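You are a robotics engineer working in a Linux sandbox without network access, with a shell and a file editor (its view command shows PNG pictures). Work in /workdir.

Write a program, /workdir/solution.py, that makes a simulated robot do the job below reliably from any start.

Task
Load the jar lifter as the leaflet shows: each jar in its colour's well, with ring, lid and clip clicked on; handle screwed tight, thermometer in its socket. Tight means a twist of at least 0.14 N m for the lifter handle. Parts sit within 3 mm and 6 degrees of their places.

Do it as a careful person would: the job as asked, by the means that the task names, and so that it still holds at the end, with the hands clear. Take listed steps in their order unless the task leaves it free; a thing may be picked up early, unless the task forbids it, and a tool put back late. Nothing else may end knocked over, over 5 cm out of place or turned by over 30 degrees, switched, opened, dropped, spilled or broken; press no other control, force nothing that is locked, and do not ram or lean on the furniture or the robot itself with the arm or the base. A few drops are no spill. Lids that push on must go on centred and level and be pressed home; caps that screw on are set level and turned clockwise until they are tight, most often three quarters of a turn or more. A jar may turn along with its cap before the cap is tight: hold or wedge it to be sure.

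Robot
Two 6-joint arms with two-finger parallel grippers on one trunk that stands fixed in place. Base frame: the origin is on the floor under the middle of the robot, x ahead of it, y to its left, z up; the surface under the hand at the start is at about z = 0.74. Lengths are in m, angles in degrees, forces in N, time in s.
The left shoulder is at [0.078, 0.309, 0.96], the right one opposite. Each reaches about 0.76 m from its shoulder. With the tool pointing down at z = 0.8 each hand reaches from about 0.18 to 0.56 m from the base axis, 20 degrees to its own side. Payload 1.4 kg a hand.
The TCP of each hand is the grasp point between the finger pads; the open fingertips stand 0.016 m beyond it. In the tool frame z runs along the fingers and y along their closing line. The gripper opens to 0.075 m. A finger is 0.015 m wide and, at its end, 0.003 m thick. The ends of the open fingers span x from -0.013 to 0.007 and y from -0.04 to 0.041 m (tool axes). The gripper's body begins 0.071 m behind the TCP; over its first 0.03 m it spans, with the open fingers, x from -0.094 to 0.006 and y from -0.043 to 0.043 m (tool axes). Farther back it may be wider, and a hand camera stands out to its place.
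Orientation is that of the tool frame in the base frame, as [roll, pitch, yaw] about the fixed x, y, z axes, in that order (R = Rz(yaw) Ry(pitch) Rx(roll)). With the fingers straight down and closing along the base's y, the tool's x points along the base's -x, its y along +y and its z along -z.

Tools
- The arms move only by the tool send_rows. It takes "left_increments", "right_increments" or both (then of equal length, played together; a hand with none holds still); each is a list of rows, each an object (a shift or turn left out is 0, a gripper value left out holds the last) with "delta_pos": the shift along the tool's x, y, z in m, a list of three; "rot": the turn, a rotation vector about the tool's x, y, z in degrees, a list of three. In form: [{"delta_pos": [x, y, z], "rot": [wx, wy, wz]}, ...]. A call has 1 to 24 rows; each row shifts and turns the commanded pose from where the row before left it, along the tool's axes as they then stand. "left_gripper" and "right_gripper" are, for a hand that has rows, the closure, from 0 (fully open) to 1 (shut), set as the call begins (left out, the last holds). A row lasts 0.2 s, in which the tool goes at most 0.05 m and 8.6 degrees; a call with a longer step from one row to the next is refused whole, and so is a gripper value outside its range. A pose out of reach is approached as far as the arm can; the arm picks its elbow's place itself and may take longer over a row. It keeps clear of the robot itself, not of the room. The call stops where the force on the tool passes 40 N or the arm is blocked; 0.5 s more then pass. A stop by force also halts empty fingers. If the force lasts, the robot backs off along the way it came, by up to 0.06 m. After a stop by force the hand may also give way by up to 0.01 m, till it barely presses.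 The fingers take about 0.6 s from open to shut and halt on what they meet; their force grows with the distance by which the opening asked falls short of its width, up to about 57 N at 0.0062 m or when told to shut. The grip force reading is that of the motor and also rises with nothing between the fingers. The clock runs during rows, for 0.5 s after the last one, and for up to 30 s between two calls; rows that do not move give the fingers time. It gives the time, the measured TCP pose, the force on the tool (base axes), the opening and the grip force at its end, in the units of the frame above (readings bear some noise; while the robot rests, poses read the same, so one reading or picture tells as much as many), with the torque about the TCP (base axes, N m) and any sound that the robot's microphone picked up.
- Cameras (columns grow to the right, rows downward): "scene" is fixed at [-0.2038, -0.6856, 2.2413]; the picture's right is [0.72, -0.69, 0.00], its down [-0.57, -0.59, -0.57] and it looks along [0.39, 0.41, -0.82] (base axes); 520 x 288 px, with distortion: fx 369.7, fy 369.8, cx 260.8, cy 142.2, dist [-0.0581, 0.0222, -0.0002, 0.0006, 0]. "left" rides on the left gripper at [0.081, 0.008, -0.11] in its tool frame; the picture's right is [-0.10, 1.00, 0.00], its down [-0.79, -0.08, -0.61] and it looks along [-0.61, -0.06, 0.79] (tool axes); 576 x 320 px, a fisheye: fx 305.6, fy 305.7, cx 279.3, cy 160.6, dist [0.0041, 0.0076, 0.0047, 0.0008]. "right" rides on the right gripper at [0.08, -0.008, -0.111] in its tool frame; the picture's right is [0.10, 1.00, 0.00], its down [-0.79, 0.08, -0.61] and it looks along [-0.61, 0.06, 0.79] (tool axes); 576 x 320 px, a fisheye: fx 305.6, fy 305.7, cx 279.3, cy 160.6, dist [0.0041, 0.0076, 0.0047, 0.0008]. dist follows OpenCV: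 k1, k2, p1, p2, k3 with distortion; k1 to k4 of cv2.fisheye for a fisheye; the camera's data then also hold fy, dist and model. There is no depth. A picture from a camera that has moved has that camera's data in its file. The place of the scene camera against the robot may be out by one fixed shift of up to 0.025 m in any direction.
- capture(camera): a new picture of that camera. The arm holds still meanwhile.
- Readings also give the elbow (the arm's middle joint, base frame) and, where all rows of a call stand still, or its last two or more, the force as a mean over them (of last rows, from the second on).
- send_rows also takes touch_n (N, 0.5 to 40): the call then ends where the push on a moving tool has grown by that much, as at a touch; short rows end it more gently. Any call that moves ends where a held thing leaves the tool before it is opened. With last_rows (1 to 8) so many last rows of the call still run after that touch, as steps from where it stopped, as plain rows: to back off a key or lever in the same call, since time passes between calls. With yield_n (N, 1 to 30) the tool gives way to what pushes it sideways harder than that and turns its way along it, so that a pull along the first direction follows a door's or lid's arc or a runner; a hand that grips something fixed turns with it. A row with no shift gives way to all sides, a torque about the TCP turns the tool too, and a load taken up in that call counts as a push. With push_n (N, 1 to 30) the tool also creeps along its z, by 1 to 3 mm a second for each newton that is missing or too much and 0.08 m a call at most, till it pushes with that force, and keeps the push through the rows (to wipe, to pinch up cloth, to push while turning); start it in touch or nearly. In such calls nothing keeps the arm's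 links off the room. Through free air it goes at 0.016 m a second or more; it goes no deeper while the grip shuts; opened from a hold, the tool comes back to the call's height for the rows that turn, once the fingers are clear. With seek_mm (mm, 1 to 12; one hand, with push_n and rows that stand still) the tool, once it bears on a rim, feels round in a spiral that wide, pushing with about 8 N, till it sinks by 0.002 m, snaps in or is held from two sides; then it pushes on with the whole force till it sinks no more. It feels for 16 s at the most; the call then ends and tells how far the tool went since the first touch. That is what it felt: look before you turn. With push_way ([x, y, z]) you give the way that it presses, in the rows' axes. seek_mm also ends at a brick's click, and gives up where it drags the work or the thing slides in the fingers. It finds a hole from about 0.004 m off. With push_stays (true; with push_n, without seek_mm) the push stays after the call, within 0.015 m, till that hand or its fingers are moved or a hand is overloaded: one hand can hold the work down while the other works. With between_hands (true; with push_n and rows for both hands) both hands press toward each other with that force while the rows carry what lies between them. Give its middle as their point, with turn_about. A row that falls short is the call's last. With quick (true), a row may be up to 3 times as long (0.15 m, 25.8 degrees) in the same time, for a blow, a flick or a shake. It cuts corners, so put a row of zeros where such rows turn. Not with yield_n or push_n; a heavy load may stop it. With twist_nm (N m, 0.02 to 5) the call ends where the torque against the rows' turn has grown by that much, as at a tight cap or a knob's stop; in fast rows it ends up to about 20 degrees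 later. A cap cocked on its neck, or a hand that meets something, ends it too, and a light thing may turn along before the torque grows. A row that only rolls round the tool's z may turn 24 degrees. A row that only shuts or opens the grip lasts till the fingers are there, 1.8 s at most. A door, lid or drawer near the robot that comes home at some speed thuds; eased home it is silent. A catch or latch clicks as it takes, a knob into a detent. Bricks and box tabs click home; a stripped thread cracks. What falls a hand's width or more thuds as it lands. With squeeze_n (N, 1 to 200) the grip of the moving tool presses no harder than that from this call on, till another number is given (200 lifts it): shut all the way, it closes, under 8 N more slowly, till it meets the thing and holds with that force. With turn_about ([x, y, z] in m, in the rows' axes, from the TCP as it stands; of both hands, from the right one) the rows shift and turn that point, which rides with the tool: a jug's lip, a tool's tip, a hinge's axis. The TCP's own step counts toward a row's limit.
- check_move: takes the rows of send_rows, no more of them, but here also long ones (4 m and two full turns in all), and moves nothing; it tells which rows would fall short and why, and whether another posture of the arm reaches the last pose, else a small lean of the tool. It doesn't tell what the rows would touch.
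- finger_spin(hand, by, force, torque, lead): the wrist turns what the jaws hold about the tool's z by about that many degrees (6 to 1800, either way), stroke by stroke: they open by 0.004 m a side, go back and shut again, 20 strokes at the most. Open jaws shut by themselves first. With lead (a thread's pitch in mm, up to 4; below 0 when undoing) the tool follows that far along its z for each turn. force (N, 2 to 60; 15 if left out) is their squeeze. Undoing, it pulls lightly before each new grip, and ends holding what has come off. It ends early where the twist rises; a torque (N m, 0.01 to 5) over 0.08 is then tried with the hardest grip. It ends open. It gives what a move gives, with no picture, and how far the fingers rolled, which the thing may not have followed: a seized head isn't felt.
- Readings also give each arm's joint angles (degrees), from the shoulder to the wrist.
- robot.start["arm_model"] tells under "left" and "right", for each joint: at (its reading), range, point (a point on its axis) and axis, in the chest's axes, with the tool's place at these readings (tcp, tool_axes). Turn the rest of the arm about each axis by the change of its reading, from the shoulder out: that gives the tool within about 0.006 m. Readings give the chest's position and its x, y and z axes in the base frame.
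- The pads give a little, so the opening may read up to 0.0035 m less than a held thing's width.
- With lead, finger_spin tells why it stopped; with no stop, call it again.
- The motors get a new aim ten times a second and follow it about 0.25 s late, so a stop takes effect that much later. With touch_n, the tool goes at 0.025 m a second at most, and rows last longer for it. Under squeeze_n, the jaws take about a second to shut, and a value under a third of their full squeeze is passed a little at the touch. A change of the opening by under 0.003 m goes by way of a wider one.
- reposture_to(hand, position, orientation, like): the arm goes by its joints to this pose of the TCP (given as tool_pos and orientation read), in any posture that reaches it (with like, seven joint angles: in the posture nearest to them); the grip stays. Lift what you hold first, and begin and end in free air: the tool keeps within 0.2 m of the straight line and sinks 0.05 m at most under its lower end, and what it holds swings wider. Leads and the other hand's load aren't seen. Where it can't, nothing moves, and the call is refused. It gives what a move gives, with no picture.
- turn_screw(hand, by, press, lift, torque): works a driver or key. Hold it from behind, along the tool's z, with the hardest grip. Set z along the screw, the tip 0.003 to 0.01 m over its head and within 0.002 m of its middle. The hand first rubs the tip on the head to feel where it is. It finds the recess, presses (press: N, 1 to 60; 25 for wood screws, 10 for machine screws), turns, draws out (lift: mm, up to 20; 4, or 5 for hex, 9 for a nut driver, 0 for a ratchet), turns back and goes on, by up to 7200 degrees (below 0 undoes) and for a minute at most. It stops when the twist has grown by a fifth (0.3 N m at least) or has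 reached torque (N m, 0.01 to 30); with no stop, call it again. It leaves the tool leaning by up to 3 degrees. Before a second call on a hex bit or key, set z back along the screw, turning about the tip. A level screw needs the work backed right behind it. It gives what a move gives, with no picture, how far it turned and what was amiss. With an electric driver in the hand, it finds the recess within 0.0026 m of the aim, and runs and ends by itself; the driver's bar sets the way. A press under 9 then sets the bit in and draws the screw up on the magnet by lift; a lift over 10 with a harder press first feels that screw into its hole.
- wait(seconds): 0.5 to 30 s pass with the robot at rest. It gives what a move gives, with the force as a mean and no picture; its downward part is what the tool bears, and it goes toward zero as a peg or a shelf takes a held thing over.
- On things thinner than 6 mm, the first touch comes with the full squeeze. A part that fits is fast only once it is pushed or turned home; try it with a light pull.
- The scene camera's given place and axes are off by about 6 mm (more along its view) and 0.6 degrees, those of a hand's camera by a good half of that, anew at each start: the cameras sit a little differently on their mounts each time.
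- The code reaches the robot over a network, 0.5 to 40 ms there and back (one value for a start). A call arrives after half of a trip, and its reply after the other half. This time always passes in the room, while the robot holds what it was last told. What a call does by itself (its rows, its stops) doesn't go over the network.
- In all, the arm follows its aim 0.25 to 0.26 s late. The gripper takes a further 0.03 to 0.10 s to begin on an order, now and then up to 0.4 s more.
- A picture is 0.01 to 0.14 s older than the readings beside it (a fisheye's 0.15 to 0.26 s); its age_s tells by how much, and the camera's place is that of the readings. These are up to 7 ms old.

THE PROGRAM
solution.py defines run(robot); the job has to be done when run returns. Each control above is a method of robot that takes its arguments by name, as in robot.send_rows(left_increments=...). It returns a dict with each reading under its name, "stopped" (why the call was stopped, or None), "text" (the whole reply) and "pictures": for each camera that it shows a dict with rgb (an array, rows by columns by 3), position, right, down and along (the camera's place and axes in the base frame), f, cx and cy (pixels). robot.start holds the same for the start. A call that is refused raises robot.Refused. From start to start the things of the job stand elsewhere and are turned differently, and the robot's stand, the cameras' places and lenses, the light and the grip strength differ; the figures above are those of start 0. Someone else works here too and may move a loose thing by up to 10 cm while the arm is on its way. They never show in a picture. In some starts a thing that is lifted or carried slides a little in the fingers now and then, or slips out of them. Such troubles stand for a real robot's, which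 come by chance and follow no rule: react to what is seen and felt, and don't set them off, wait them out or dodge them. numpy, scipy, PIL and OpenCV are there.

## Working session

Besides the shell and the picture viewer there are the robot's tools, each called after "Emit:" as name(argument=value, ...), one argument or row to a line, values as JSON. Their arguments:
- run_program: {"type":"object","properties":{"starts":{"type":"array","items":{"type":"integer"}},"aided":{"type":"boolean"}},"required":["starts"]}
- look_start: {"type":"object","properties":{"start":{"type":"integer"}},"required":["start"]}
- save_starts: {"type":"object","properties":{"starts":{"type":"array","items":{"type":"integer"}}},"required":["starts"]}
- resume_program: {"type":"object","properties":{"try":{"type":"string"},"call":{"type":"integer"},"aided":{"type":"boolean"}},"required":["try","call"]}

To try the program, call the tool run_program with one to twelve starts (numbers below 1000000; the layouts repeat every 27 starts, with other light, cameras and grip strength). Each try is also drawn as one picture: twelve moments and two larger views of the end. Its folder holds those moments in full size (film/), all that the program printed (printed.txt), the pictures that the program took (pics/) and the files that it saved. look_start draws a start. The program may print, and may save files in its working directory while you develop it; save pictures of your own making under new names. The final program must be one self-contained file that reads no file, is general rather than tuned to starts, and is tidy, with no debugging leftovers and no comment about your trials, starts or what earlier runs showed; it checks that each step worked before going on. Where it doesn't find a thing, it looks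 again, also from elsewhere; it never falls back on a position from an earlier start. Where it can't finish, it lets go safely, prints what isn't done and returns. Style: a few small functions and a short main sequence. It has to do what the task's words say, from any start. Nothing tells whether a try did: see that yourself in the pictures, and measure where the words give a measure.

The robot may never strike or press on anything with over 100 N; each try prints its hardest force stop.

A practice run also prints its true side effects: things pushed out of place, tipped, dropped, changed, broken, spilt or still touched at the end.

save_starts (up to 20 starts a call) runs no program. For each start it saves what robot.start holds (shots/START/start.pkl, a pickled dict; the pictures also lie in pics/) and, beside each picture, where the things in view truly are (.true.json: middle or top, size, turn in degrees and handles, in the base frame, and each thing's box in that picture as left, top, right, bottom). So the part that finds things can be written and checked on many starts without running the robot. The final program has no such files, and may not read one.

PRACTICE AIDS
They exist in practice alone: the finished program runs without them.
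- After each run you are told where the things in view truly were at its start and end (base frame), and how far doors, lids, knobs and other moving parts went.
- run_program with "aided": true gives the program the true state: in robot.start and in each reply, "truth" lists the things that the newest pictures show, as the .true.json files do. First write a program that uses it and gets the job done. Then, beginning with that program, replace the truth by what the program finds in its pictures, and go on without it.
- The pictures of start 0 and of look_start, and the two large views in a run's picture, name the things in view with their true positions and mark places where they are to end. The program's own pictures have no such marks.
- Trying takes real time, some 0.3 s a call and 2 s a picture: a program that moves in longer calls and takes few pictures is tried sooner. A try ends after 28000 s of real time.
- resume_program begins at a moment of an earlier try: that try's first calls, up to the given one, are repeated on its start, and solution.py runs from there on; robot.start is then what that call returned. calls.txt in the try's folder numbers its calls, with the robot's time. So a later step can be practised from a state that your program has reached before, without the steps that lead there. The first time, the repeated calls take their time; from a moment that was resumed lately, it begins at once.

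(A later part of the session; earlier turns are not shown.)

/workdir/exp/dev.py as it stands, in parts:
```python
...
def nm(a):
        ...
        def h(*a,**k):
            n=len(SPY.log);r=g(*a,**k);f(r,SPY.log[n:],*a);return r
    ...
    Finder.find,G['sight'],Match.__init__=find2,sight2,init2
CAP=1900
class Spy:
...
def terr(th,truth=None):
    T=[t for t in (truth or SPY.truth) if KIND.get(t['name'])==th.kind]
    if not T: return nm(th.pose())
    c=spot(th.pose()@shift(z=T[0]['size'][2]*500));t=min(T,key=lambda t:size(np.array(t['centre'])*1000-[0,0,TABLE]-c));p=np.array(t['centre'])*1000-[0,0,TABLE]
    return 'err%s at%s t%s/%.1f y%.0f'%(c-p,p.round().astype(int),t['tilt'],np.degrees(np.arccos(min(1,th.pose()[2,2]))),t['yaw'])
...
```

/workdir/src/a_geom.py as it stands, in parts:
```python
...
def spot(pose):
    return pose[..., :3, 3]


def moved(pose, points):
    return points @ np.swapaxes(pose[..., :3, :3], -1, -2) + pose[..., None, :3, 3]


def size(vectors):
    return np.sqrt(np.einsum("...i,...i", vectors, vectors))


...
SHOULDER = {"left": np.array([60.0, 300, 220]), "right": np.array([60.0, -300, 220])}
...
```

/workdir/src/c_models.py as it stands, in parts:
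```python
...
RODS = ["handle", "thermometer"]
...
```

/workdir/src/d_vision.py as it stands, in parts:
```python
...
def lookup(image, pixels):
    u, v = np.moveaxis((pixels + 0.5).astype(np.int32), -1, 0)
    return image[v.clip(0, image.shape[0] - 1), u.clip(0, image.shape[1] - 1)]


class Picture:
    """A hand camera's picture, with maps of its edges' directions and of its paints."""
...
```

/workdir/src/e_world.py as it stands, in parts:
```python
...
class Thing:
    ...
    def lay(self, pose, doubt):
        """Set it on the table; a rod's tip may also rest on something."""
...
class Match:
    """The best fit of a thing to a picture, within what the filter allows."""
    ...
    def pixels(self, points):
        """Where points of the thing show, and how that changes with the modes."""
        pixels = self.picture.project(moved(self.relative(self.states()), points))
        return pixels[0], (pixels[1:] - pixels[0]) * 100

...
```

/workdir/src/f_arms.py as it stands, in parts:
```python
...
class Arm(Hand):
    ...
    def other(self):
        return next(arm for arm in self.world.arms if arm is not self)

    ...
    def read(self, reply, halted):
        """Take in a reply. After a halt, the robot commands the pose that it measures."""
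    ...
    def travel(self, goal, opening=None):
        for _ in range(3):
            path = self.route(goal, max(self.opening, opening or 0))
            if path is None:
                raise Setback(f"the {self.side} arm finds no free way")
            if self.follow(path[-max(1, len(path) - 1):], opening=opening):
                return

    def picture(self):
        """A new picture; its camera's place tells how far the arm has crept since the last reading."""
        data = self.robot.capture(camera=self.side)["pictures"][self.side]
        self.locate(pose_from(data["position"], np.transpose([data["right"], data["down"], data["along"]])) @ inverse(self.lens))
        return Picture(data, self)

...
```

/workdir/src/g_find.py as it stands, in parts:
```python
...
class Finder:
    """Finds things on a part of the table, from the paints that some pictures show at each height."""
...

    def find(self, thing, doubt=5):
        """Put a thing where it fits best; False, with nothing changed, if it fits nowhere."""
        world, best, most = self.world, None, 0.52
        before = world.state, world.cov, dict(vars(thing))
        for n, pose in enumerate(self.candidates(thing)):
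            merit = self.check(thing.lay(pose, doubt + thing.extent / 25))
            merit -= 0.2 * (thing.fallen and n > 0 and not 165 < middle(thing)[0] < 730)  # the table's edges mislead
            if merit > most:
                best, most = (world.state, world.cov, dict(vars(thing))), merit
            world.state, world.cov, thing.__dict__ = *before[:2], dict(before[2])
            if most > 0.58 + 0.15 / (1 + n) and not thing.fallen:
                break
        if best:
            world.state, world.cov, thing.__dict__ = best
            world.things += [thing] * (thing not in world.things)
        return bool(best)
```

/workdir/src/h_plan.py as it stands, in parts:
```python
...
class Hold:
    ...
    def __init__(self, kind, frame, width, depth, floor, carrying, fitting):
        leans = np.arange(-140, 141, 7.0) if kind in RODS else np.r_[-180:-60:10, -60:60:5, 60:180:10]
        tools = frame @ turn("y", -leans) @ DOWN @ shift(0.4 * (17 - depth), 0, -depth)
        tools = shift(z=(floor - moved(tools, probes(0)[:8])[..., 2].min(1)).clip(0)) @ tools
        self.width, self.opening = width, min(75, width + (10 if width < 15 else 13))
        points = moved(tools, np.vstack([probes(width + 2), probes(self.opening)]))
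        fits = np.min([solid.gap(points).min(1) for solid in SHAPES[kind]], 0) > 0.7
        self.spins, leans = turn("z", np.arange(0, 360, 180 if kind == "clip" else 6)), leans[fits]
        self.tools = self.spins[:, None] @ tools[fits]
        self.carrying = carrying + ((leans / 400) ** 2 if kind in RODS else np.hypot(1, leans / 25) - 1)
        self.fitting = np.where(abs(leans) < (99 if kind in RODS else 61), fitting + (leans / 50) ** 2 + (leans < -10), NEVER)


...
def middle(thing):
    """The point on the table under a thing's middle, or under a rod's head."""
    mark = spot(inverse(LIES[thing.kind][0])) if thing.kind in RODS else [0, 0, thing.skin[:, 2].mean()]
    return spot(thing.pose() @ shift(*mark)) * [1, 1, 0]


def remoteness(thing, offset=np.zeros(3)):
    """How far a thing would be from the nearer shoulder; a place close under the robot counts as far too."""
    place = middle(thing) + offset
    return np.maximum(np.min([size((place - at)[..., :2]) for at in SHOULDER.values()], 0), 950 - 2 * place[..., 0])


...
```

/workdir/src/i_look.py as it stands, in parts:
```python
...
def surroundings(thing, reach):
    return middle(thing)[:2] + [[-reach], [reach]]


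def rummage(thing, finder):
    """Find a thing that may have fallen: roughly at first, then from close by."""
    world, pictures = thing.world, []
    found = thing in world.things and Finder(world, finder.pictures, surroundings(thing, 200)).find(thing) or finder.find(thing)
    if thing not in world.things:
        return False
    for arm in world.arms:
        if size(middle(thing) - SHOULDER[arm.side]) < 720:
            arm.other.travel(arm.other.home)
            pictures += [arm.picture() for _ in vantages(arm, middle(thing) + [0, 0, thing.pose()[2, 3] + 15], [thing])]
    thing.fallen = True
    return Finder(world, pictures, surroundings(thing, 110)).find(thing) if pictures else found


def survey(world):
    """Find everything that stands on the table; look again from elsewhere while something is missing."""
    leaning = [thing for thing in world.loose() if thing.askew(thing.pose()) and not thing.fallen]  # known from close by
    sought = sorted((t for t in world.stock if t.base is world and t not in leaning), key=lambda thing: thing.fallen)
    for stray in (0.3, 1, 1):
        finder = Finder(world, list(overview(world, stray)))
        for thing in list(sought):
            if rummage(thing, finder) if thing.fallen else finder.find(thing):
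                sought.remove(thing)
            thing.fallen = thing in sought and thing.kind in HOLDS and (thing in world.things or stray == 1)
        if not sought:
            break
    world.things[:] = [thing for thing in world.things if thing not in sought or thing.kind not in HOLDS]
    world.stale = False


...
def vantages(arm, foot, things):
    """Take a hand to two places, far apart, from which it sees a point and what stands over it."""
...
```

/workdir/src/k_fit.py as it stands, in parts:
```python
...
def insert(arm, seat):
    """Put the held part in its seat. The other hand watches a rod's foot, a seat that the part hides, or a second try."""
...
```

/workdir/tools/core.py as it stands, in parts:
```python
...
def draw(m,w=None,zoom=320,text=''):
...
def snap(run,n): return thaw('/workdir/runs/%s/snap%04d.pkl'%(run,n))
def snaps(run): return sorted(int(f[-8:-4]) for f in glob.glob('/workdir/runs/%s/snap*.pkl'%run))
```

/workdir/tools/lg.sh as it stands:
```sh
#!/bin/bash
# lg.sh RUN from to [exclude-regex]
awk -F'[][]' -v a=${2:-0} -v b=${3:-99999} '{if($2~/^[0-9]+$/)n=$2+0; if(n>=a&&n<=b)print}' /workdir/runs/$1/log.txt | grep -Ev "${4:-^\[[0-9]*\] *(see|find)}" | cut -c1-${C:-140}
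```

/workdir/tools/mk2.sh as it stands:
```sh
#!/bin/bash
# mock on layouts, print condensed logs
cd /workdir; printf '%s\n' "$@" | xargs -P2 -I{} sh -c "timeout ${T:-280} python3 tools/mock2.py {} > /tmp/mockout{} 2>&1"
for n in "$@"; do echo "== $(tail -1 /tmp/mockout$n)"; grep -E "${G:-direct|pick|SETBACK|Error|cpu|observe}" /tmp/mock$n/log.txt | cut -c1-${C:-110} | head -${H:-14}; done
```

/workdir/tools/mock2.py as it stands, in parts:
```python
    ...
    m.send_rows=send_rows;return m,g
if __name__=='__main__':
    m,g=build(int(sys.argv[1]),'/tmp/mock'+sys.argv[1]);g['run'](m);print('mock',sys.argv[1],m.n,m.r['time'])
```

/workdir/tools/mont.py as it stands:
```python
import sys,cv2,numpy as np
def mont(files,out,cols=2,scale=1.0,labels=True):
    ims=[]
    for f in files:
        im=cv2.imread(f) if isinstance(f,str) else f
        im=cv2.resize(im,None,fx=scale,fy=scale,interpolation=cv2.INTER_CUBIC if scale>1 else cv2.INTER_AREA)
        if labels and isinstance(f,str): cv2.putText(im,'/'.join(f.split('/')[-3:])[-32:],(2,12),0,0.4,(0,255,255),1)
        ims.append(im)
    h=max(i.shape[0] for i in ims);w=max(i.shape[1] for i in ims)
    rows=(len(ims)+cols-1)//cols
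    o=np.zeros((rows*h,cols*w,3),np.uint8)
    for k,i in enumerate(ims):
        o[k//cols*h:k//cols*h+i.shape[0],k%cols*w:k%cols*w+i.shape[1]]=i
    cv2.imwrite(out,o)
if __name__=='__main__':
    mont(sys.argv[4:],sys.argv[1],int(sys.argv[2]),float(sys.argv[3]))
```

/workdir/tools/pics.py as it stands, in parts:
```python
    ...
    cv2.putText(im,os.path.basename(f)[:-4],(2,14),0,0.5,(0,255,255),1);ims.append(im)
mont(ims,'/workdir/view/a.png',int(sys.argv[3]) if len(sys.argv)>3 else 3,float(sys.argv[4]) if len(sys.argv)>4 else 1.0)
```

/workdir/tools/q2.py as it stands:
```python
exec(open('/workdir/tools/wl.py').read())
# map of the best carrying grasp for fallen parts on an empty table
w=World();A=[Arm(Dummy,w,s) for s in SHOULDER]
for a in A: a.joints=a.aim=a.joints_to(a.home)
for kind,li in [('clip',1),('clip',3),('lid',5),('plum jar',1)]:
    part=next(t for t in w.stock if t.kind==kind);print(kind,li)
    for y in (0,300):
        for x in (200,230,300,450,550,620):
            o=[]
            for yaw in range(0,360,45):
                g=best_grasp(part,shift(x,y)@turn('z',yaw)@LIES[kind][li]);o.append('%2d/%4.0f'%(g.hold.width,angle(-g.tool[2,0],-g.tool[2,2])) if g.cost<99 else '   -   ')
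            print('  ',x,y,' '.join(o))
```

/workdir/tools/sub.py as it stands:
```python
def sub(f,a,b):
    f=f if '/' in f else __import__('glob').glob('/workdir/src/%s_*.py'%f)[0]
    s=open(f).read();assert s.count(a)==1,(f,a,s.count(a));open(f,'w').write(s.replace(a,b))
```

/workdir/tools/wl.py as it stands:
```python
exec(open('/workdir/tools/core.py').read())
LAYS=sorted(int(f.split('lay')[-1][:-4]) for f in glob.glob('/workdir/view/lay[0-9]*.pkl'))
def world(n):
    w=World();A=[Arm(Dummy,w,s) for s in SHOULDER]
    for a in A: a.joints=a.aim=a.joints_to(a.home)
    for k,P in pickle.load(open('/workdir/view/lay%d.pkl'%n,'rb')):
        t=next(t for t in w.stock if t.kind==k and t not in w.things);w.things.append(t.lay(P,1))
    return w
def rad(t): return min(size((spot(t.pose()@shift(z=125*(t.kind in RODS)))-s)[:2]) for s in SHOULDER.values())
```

```bash
cd /workdir && python3 - <<'E'
exec(open('/workdir/tools/sub.py').read())
sub('h','''        self.carrying = carrying + ((leans / 400) ** 2 if kind in RODS else np.hypot(1, leans / 25) - 1)
''','''        self.carrying = carrying + ((leans / 400) ** 2 if kind in RODS else np.hypot(1, leans / 25) - (abs(leans - 10) < 46))
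''')
E
python3 tools/q2.py | head -14; C=150 tools/lg.sh 031_start110 148 358 'see|find|survey|rummage' | head -30;  C=150 tools/lg.sh 031_start112 246 347 'see|find|survey|rummage' | head -14; C=150 tools/lg.sh 031_start106 688 760 'see|find|survey|rummage' | head -14; C=150 tools/lg.sh 031_start108 679 760 'see|find|survey|rummage' | head -14
```

```text
clip 1
   200 0    -    20/  55 20/  55 20/  55    -    63/-120    -       -   
   230 0    -    20/  55 20/  60 20/  55    -    63/-110 63/-120 63/-110
   300 0 20/ -50 20/  55 20/  70 20/  55 20/ -50 20/ -80 20/-100 20/ -80
   450 0 20/ -50 20/ -80 20/ 100 20/ -80 20/ -50 20/  55 20/ -50 20/  55
   550 0 20/  55 20/ 130 20/ 130 20/ 130 20/  55 20/ -50 20/ -50 20/ -50
   620 0    -    20/ 130 20/ 130 20/ 130    -    20/ -50 20/ -45 20/ -50
   200 300    -    20/  55 20/  55 20/  55    -    63/-120    -       -   
   230 300    -    20/  55 20/  55 20/  55    -    63/-110 63/-120 63/-110
   300 300 20/  55 20/  55 20/  55 20/  55 20/  55 20/ -80 20/-100 20/ -80
   450 300 20/  55 20/  80 20/  80 20/  80 20/  55 20/ -50 20/ -50 20/ -50
   550 300 20/ -60 20/ 100 20/ 100 20/ 100 20/ -60 20/ -50 20/ -45 20/ -50
   620 300    -    20/ 130 20/ 130 20/ 130    -    20/ -50 20/ -45 20/ -50
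clip 3
[148] DROP clip0 [333.4 -109.0 85.3]
[179] FIND clip0 T 0.68 err[7.7 2.8 -0.3] at[313 -155 19] t180/180.0 y27
[199] FIND clip0 T 0.63 err[8.2 3.1 -0.3] at[313 -155 19] t180/180.0 y27
[199] > pick clip0 <L w63 lean-150 c6.1> 0
[212] JOLT m0.58 L clip0 T m0.68 c0.69 s0.99 z1.9 [3.3 0.7 -0.0 -0.0 -0.0] err[12.3 3.1 -0.3] at[313 -155 19] t180/180.0 y27
[217] AT [0.2 0.7 -0.3 0.2 -0.7 -0.6] q [-60 49 -3 -76 -3 -1] cant1 droop [-2.5 -0.4 0.3 0.1 -0.4 -0.4]
[220] > put_down L 
[226] > release L [366 416 26] .. L
[232] < release T
[256] FIND clip0 T 0.64 err[-2.9 5.8 0.0] at[361 411 9] t90/90.0 y34
[264] FIND clip0 T 0.60 err[-1.8 7.3 0.0] at[361 411 9] t90/90.0 y34
[264] > pick clip0 <L w20 lean60 c2.4> 0
[276] JOLT m0.39 L clip0 T m0.66 c0.76 s0.92 z0.6 [1.7 -2.6 -0.0 -0.0 -0.0] err[-1.8 6.8 0.0] at[363 409 9] t90/90.0 y35
[281] JOLT m0.49 L clip0 T m0.65 c0.72 s0.93 z0.8 [2.3 -2.2 -0.0 -0.0 -0.0] err[-1.0 5.8 -0.0] at[365 408 9] t90/90.0 y33
[286] AT [0.1 0.7 5.4 -2.4 0.7 -2.1] q [46 42 24 -55 -32 74] cant2 droop [-4.2 3.3 -16.0 3.5 2.2 -1.0]
[289] JOLT m0.64 L clip0 T m0.73 c0.88 s0.96 z2.5 [-2.4 -2.8 -6.3 -3.5 -1.6] err[-1.6 3.9 -4.9] at[367 412 35] t90/90.4 y29
[289] > put_down L 
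[293]  !! stopped in row 24 (left hand): the held thing left the tool; the commanded pose is now the ['heard: thud']
[293] SETBACK put_down the clip slipped out
[325] FIND clip0 T 0.78 err[10.0 5.2 0.0] at[298 -294 19] t0/0.0 y-157
[347] FIND clip0 T 0.70 err[11.4 4.1 -0.0] at[298 -294 19] t0/0.0 y-157
[347] > pick clip0 <R w15 lean5 c0.1> 2
[355] AT [0.7 -0.3 0.4 -0.1 -0.2 0.2] q [3 20 41 -60 0 17] cant0 droop [0.8 3.0 -1.7 0.3 -0.1 -0.1]
[358] RECOVERED clip0 0.04 err[11.9 4.8 0.2] at[297 -294 65] t1/0.3 y-156
[358] > put_down R
[246] DROP plum jar [584.4 296.6 86.1]
[282] FIND plum jar F 0.37 
[282] FIND plum jar T 0.56 err[-17.2 -0.3 0.0] at[539 250 28] t90/90.0 y-68
[292] FIND plum jar T 0.55 err[-15.8 -1.0 0.0] at[539 250 28] t90/90.0 y-68
[292] > pick plum jar <L w56 lean-55 c1.8> 0
[311] AT [-0.2 1.2 -0.1 -0.5 -0.7 -0.6] q [-14 39 17 -87 24 27] cant5 droop [3.1 -2.0 1.7 -0.1 -0.3 -0.1]
[314] JOLT m0.50 L clip0 T m0.74 c1.00 s0.20 z1.3 [0.7 -7.3 -0.0 0.0 -0.0] err[-18.0 -9.1 -0.0] at[428 409 19] t0/0.0 y30
[314] > put_down L 
[319] JOLT m0.42 L clip0 T m0.74 c0.79 s0.63 z1.4 [0.9 8.5 -0.0 -0.0 0.0] err[-17.1 -0.8 -0.0] at[428 409 19] t0/0.0 y30
[321] > release L [298 364 0] .. L
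[327] < release T
[328] > pick plum jar <L w56 lean0 c0.0> 2
[344] AT [-0.1 0.7 0.3 0.5 0.2 1.9] q [23 11 46 -60 1 78] cant0 droop [2.8 1.1 -1.0 -0.1 -0.3 -0.2]
[347] RECOVERED plum jar 0.00 err[-17.0 -2.4 4.4] at[309 363 72] t1/2.0 y-41
[688] DROP gooseberry jar [544.9 68.9 76.8]
[722] FIND gooseberry jar T 0.61 err[-21.4 -0.5 0.0] at[491 84 28] t90/90.0 y-101
[743] FIND gooseberry jar T 0.65 err[-21.0 -0.9 0.0] at[491 84 28] t90/90.0 y-101
[743] > pick gooseberry jar <L w56 lean-45 c1.2> 0
[760] AT [0.8 0.4 -0.2 -0.1 -0.0 1.1] q [-32 35 32 -113 16 17] cant0 droop [1.2 -0.9 6.5 0.1 -0.7 0.2]
[760] cap
[760] cpu 269.66
[679] DROP apricot jar [290.5 219.5 131.4]
[715] FIND apricot jar F 0.45 
[715] FIND apricot jar F 0.52 
[746] FIND apricot jar F 0.39 
[760] cap
[760] cpu 231.90
```

```bash
cd /workdir && cat > tools/q3.py <<'E'
# q3.py RUN lastsnap count kind : rerun the close find, draw best candidates
import sys;sys.path.insert(0,'/workdir/tools')
from core import *
run,n,cnt,kind=sys.argv[1],int(sys.argv[2]),int(sys.argv[3]),sys.argv[4]
S=[k for k in snaps(run) if k<=n][-cnt:];w,a,p,T=snap(run,S[-1]);P=[];TT=[]
for k in S:
    w2,a2,p2,T=snap(run,k);TT+=T;h=copy.copy(w.arms[a2.side=='right']);h.joints,h.lash,h.load,h.opening=a2.joints,a2.lash,a2.load,a2.opening;P.append(Picture(p2.data,h))
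th=[t for t in w.stock if t.kind==kind and t.fallen][0];print(S,nm(th.pose()),th in w.things)
at=np.array(eval(sys.argv[5]),float);F=Finder(w,P,at+[[-110],[110]]);R=[];ck=F.check
def check(t):
    b=t.pose();r=ck(t);R.append((r,t.pose(),b));return r
F.check=check;t0=time.time();print(F.find(th),time.time()-t0);ims=[]
for r,pose,b in sorted(R,key=lambda r:-r[0])[:int(os.environ.get('K',3))]:
    th.lay(pose,1);print('%.2f'%r,terr(th,TT),pose[:3,2],'from',nm(b),b[:3,2])
    V=sorted(P,key=lambda p:-lookup(p.free,p.pixels(moved(pose,th.skin))).mean()**2/size(spot(pose)-spot(p.camera)))[:4]
    ims+=[draw(Match(p,th),zoom=300) for p in V]
mont(ims,'/workdir/view/a.png',min(4,len(P)))
E
python3 tools/q3.py 031_start108 746 4 'apricot jar' 232,185
```

```text
[727, 734, 740, 746] [367 -34  53] True
False 3.120526075363159
0.32 err[ 29.6 -38.4  -3.3] at[240 185  28] t90/107.1 y-63 [-0.3  0.9 -0.3] from [288 108  40] [-0.3  1.0  0.0]
0.31 err[ 42.0 -94.0  13.5] at[240 185  28] t90/0.0 y-63 [0.0 0.0 1.0] from [282  91   0] [0.0 0.0 1.0]
0.27 err[ 42.0 -60.5  12.0] at[240 185  28] t90/90.0 y-63 [0.0 1.0 0.0] from [282  83  40] [0.0 1.0 0.0]
```

View /workdir/view/a.png

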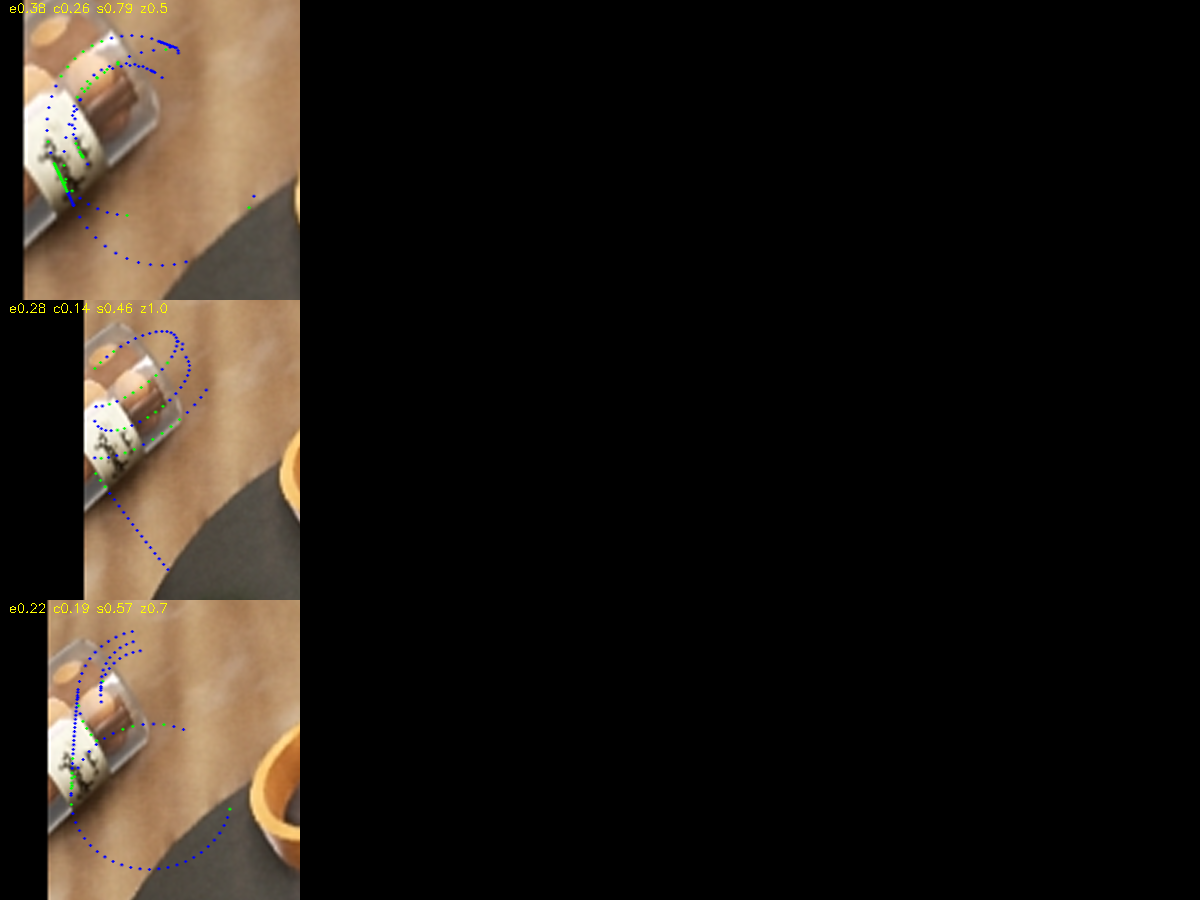

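```bash
cd /workdir && python3 - <<'E'
exec(open('/workdir/tools/sub.py').read())
s=open('src/i_look.py').read()
a=s.index('def rummage');b=s.index('def survey')
s=s[:a]+'''def scrutinize(thing):
    """Look for a thing from close by, around the place where it is thought to be."""
    world, pictures = thing.world, []
    for arm in world.arms:
        if size(middle(thing) - SHOULDER[arm.side]) < max(720, remoteness(thing) + 60):
            arm.other.travel(arm.other.home)
            pictures += [arm.picture() for _ in vantages(arm, middle(thing) + [0, 0, thing.pose()[2, 3] + 15], [thing])]
    return Finder(world, pictures, surroundings(thing, 110)).find(thing)


def rummage(thing, finder):
    """Find a thing that may have fallen: where it seems to lie, or else where it was lost."""
    known, lost = thing in thing.world.things, thing.pose()
    finders = [Finder(thing.world, finder.pictures, surroundings(thing, 200))] * known + [finder]
    if any([finder.find(thing, least=0.42) for finder in finders]) and scrutinize(thing):
        return True
    return known and scrutinize(thing.lay(lost, 5))


'''+s[b:]
open('src/i_look.py','w').write(s)
sub('g','def find(self, thing, doubt=5):','def find(self, thing, doubt=5, least=0.52):')
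sub('g','world, best, most = self.world, None, 0.52','world, best, most = self.world, None, least')
E
cat > tools/q4.py <<'E'
# q4.py RUN lastsnap kind : rerun the rough find on the last 10 pictures
import sys;sys.path.insert(0,'/workdir/tools')
from core import *
def pics(run,n,cnt):
    S=[k for k in snaps(run) if k<=n][-cnt:];w,a,p,T=snap(run,S[-1]);P=[];TT=[]
    for k in S:
        w2,a2,p2,T=snap(run,k);TT+=T;h=copy.copy(w.arms[a2.side=='right']);h.joints,h.lash,h.load,h.opening=a2.joints,a2.lash,a2.load,a2.opening;P.append(Picture(p2.data,h))
    return w,P,TT
if __name__=='__main__':
  for arg in sys.argv[1:]:
    run,n,kind=arg.split(':');w,P,TT=pics('031_start'+run,int(n),10)
    th=[t for t in w.stock if t.kind==kind and t.fallen][0]
    for F in (Finder(w,P,surroundings(th,200)),Finder(w,P)):
        R=[0];ck=F.check;F.check=lambda t:R.append(ck(t)) or R[-1];t0=time.time()
        print(arg,F.find(th,least=.42),'%.2f'%max(R),nm(th.pose()),terr(th,TT),'%.0fs'%(time.time()-t0))
E
python3 tools/q4.py '108:715:apricot jar' 105:578:clip 116:277:clip 107:287:thermometer 109:463:handle
```

```text
108:715:apricot jar True 0.47 [ 400 -225   20] err[ 146.8 -415.0   31.0] at[240 185  28] t90/20.2 y-63 6s
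108:715:apricot jar True 0.51 [198 171  28] err[-5.1  4.6 -0.0] at[240 185  28] t90/90.0 y-63 6s
105:578:clip False 0.49 [341  50 128] err[ -11.6 -260.6  137.8] at[353 310   9] t90/0.7 y46 8s
105:578:clip False 0.55 [341  50 128] err[ -11.6 -260.6  137.8] at[353 310   9] t90/0.7 y46 9s
116:277:clip True 0.54 [188 133   9] err[-54.1  30.0 -10.0] at[223 103  19] t0/90.0 y-92 8s
116:277:clip True 0.57 [ 621 -181    0] err[ 1.0 -5.3  0.0] at[ 620 -176   19] t0/0.0 y-38 10s
107:287:thermometer False 0.41 [242  38  67] err[-132.4   -5.7   98.5] at[375  44  32] t91/0.3 y165 6s
107:287:thermometer False 0.42 [242  38  67] err[-132.4   -5.7   98.5] at[375  44  32] t91/0.3 y165 7s
109:463:handle False 0.33 [328   4  59] err[-40.5 -43.0  95.3] at[369  47  37] t98/0.4 y-149 6s
109:463:handle False 0.33 [328   4  59] err[-40.5 -43.0  95.3] at[369  47  37] t98/0.4 y-149 7s
```

```bash
cd /workdir; sed -i 's/^CAP=1900/CAP=1800/' exp/dev.py; ./mk exp/none.py; G='SETBACK|Error|cpu|rake|File' H=8 tools/mk2.sh 0 25; rm -rf bak/src_032; cp -r src bak/src_032
```

```text
== mock 0 482 1207.899999999999
[292] > rake lid2
[482] cpu 72.35
== mock 25 464 1109.7000000000003
[464] cpu 60.72
```

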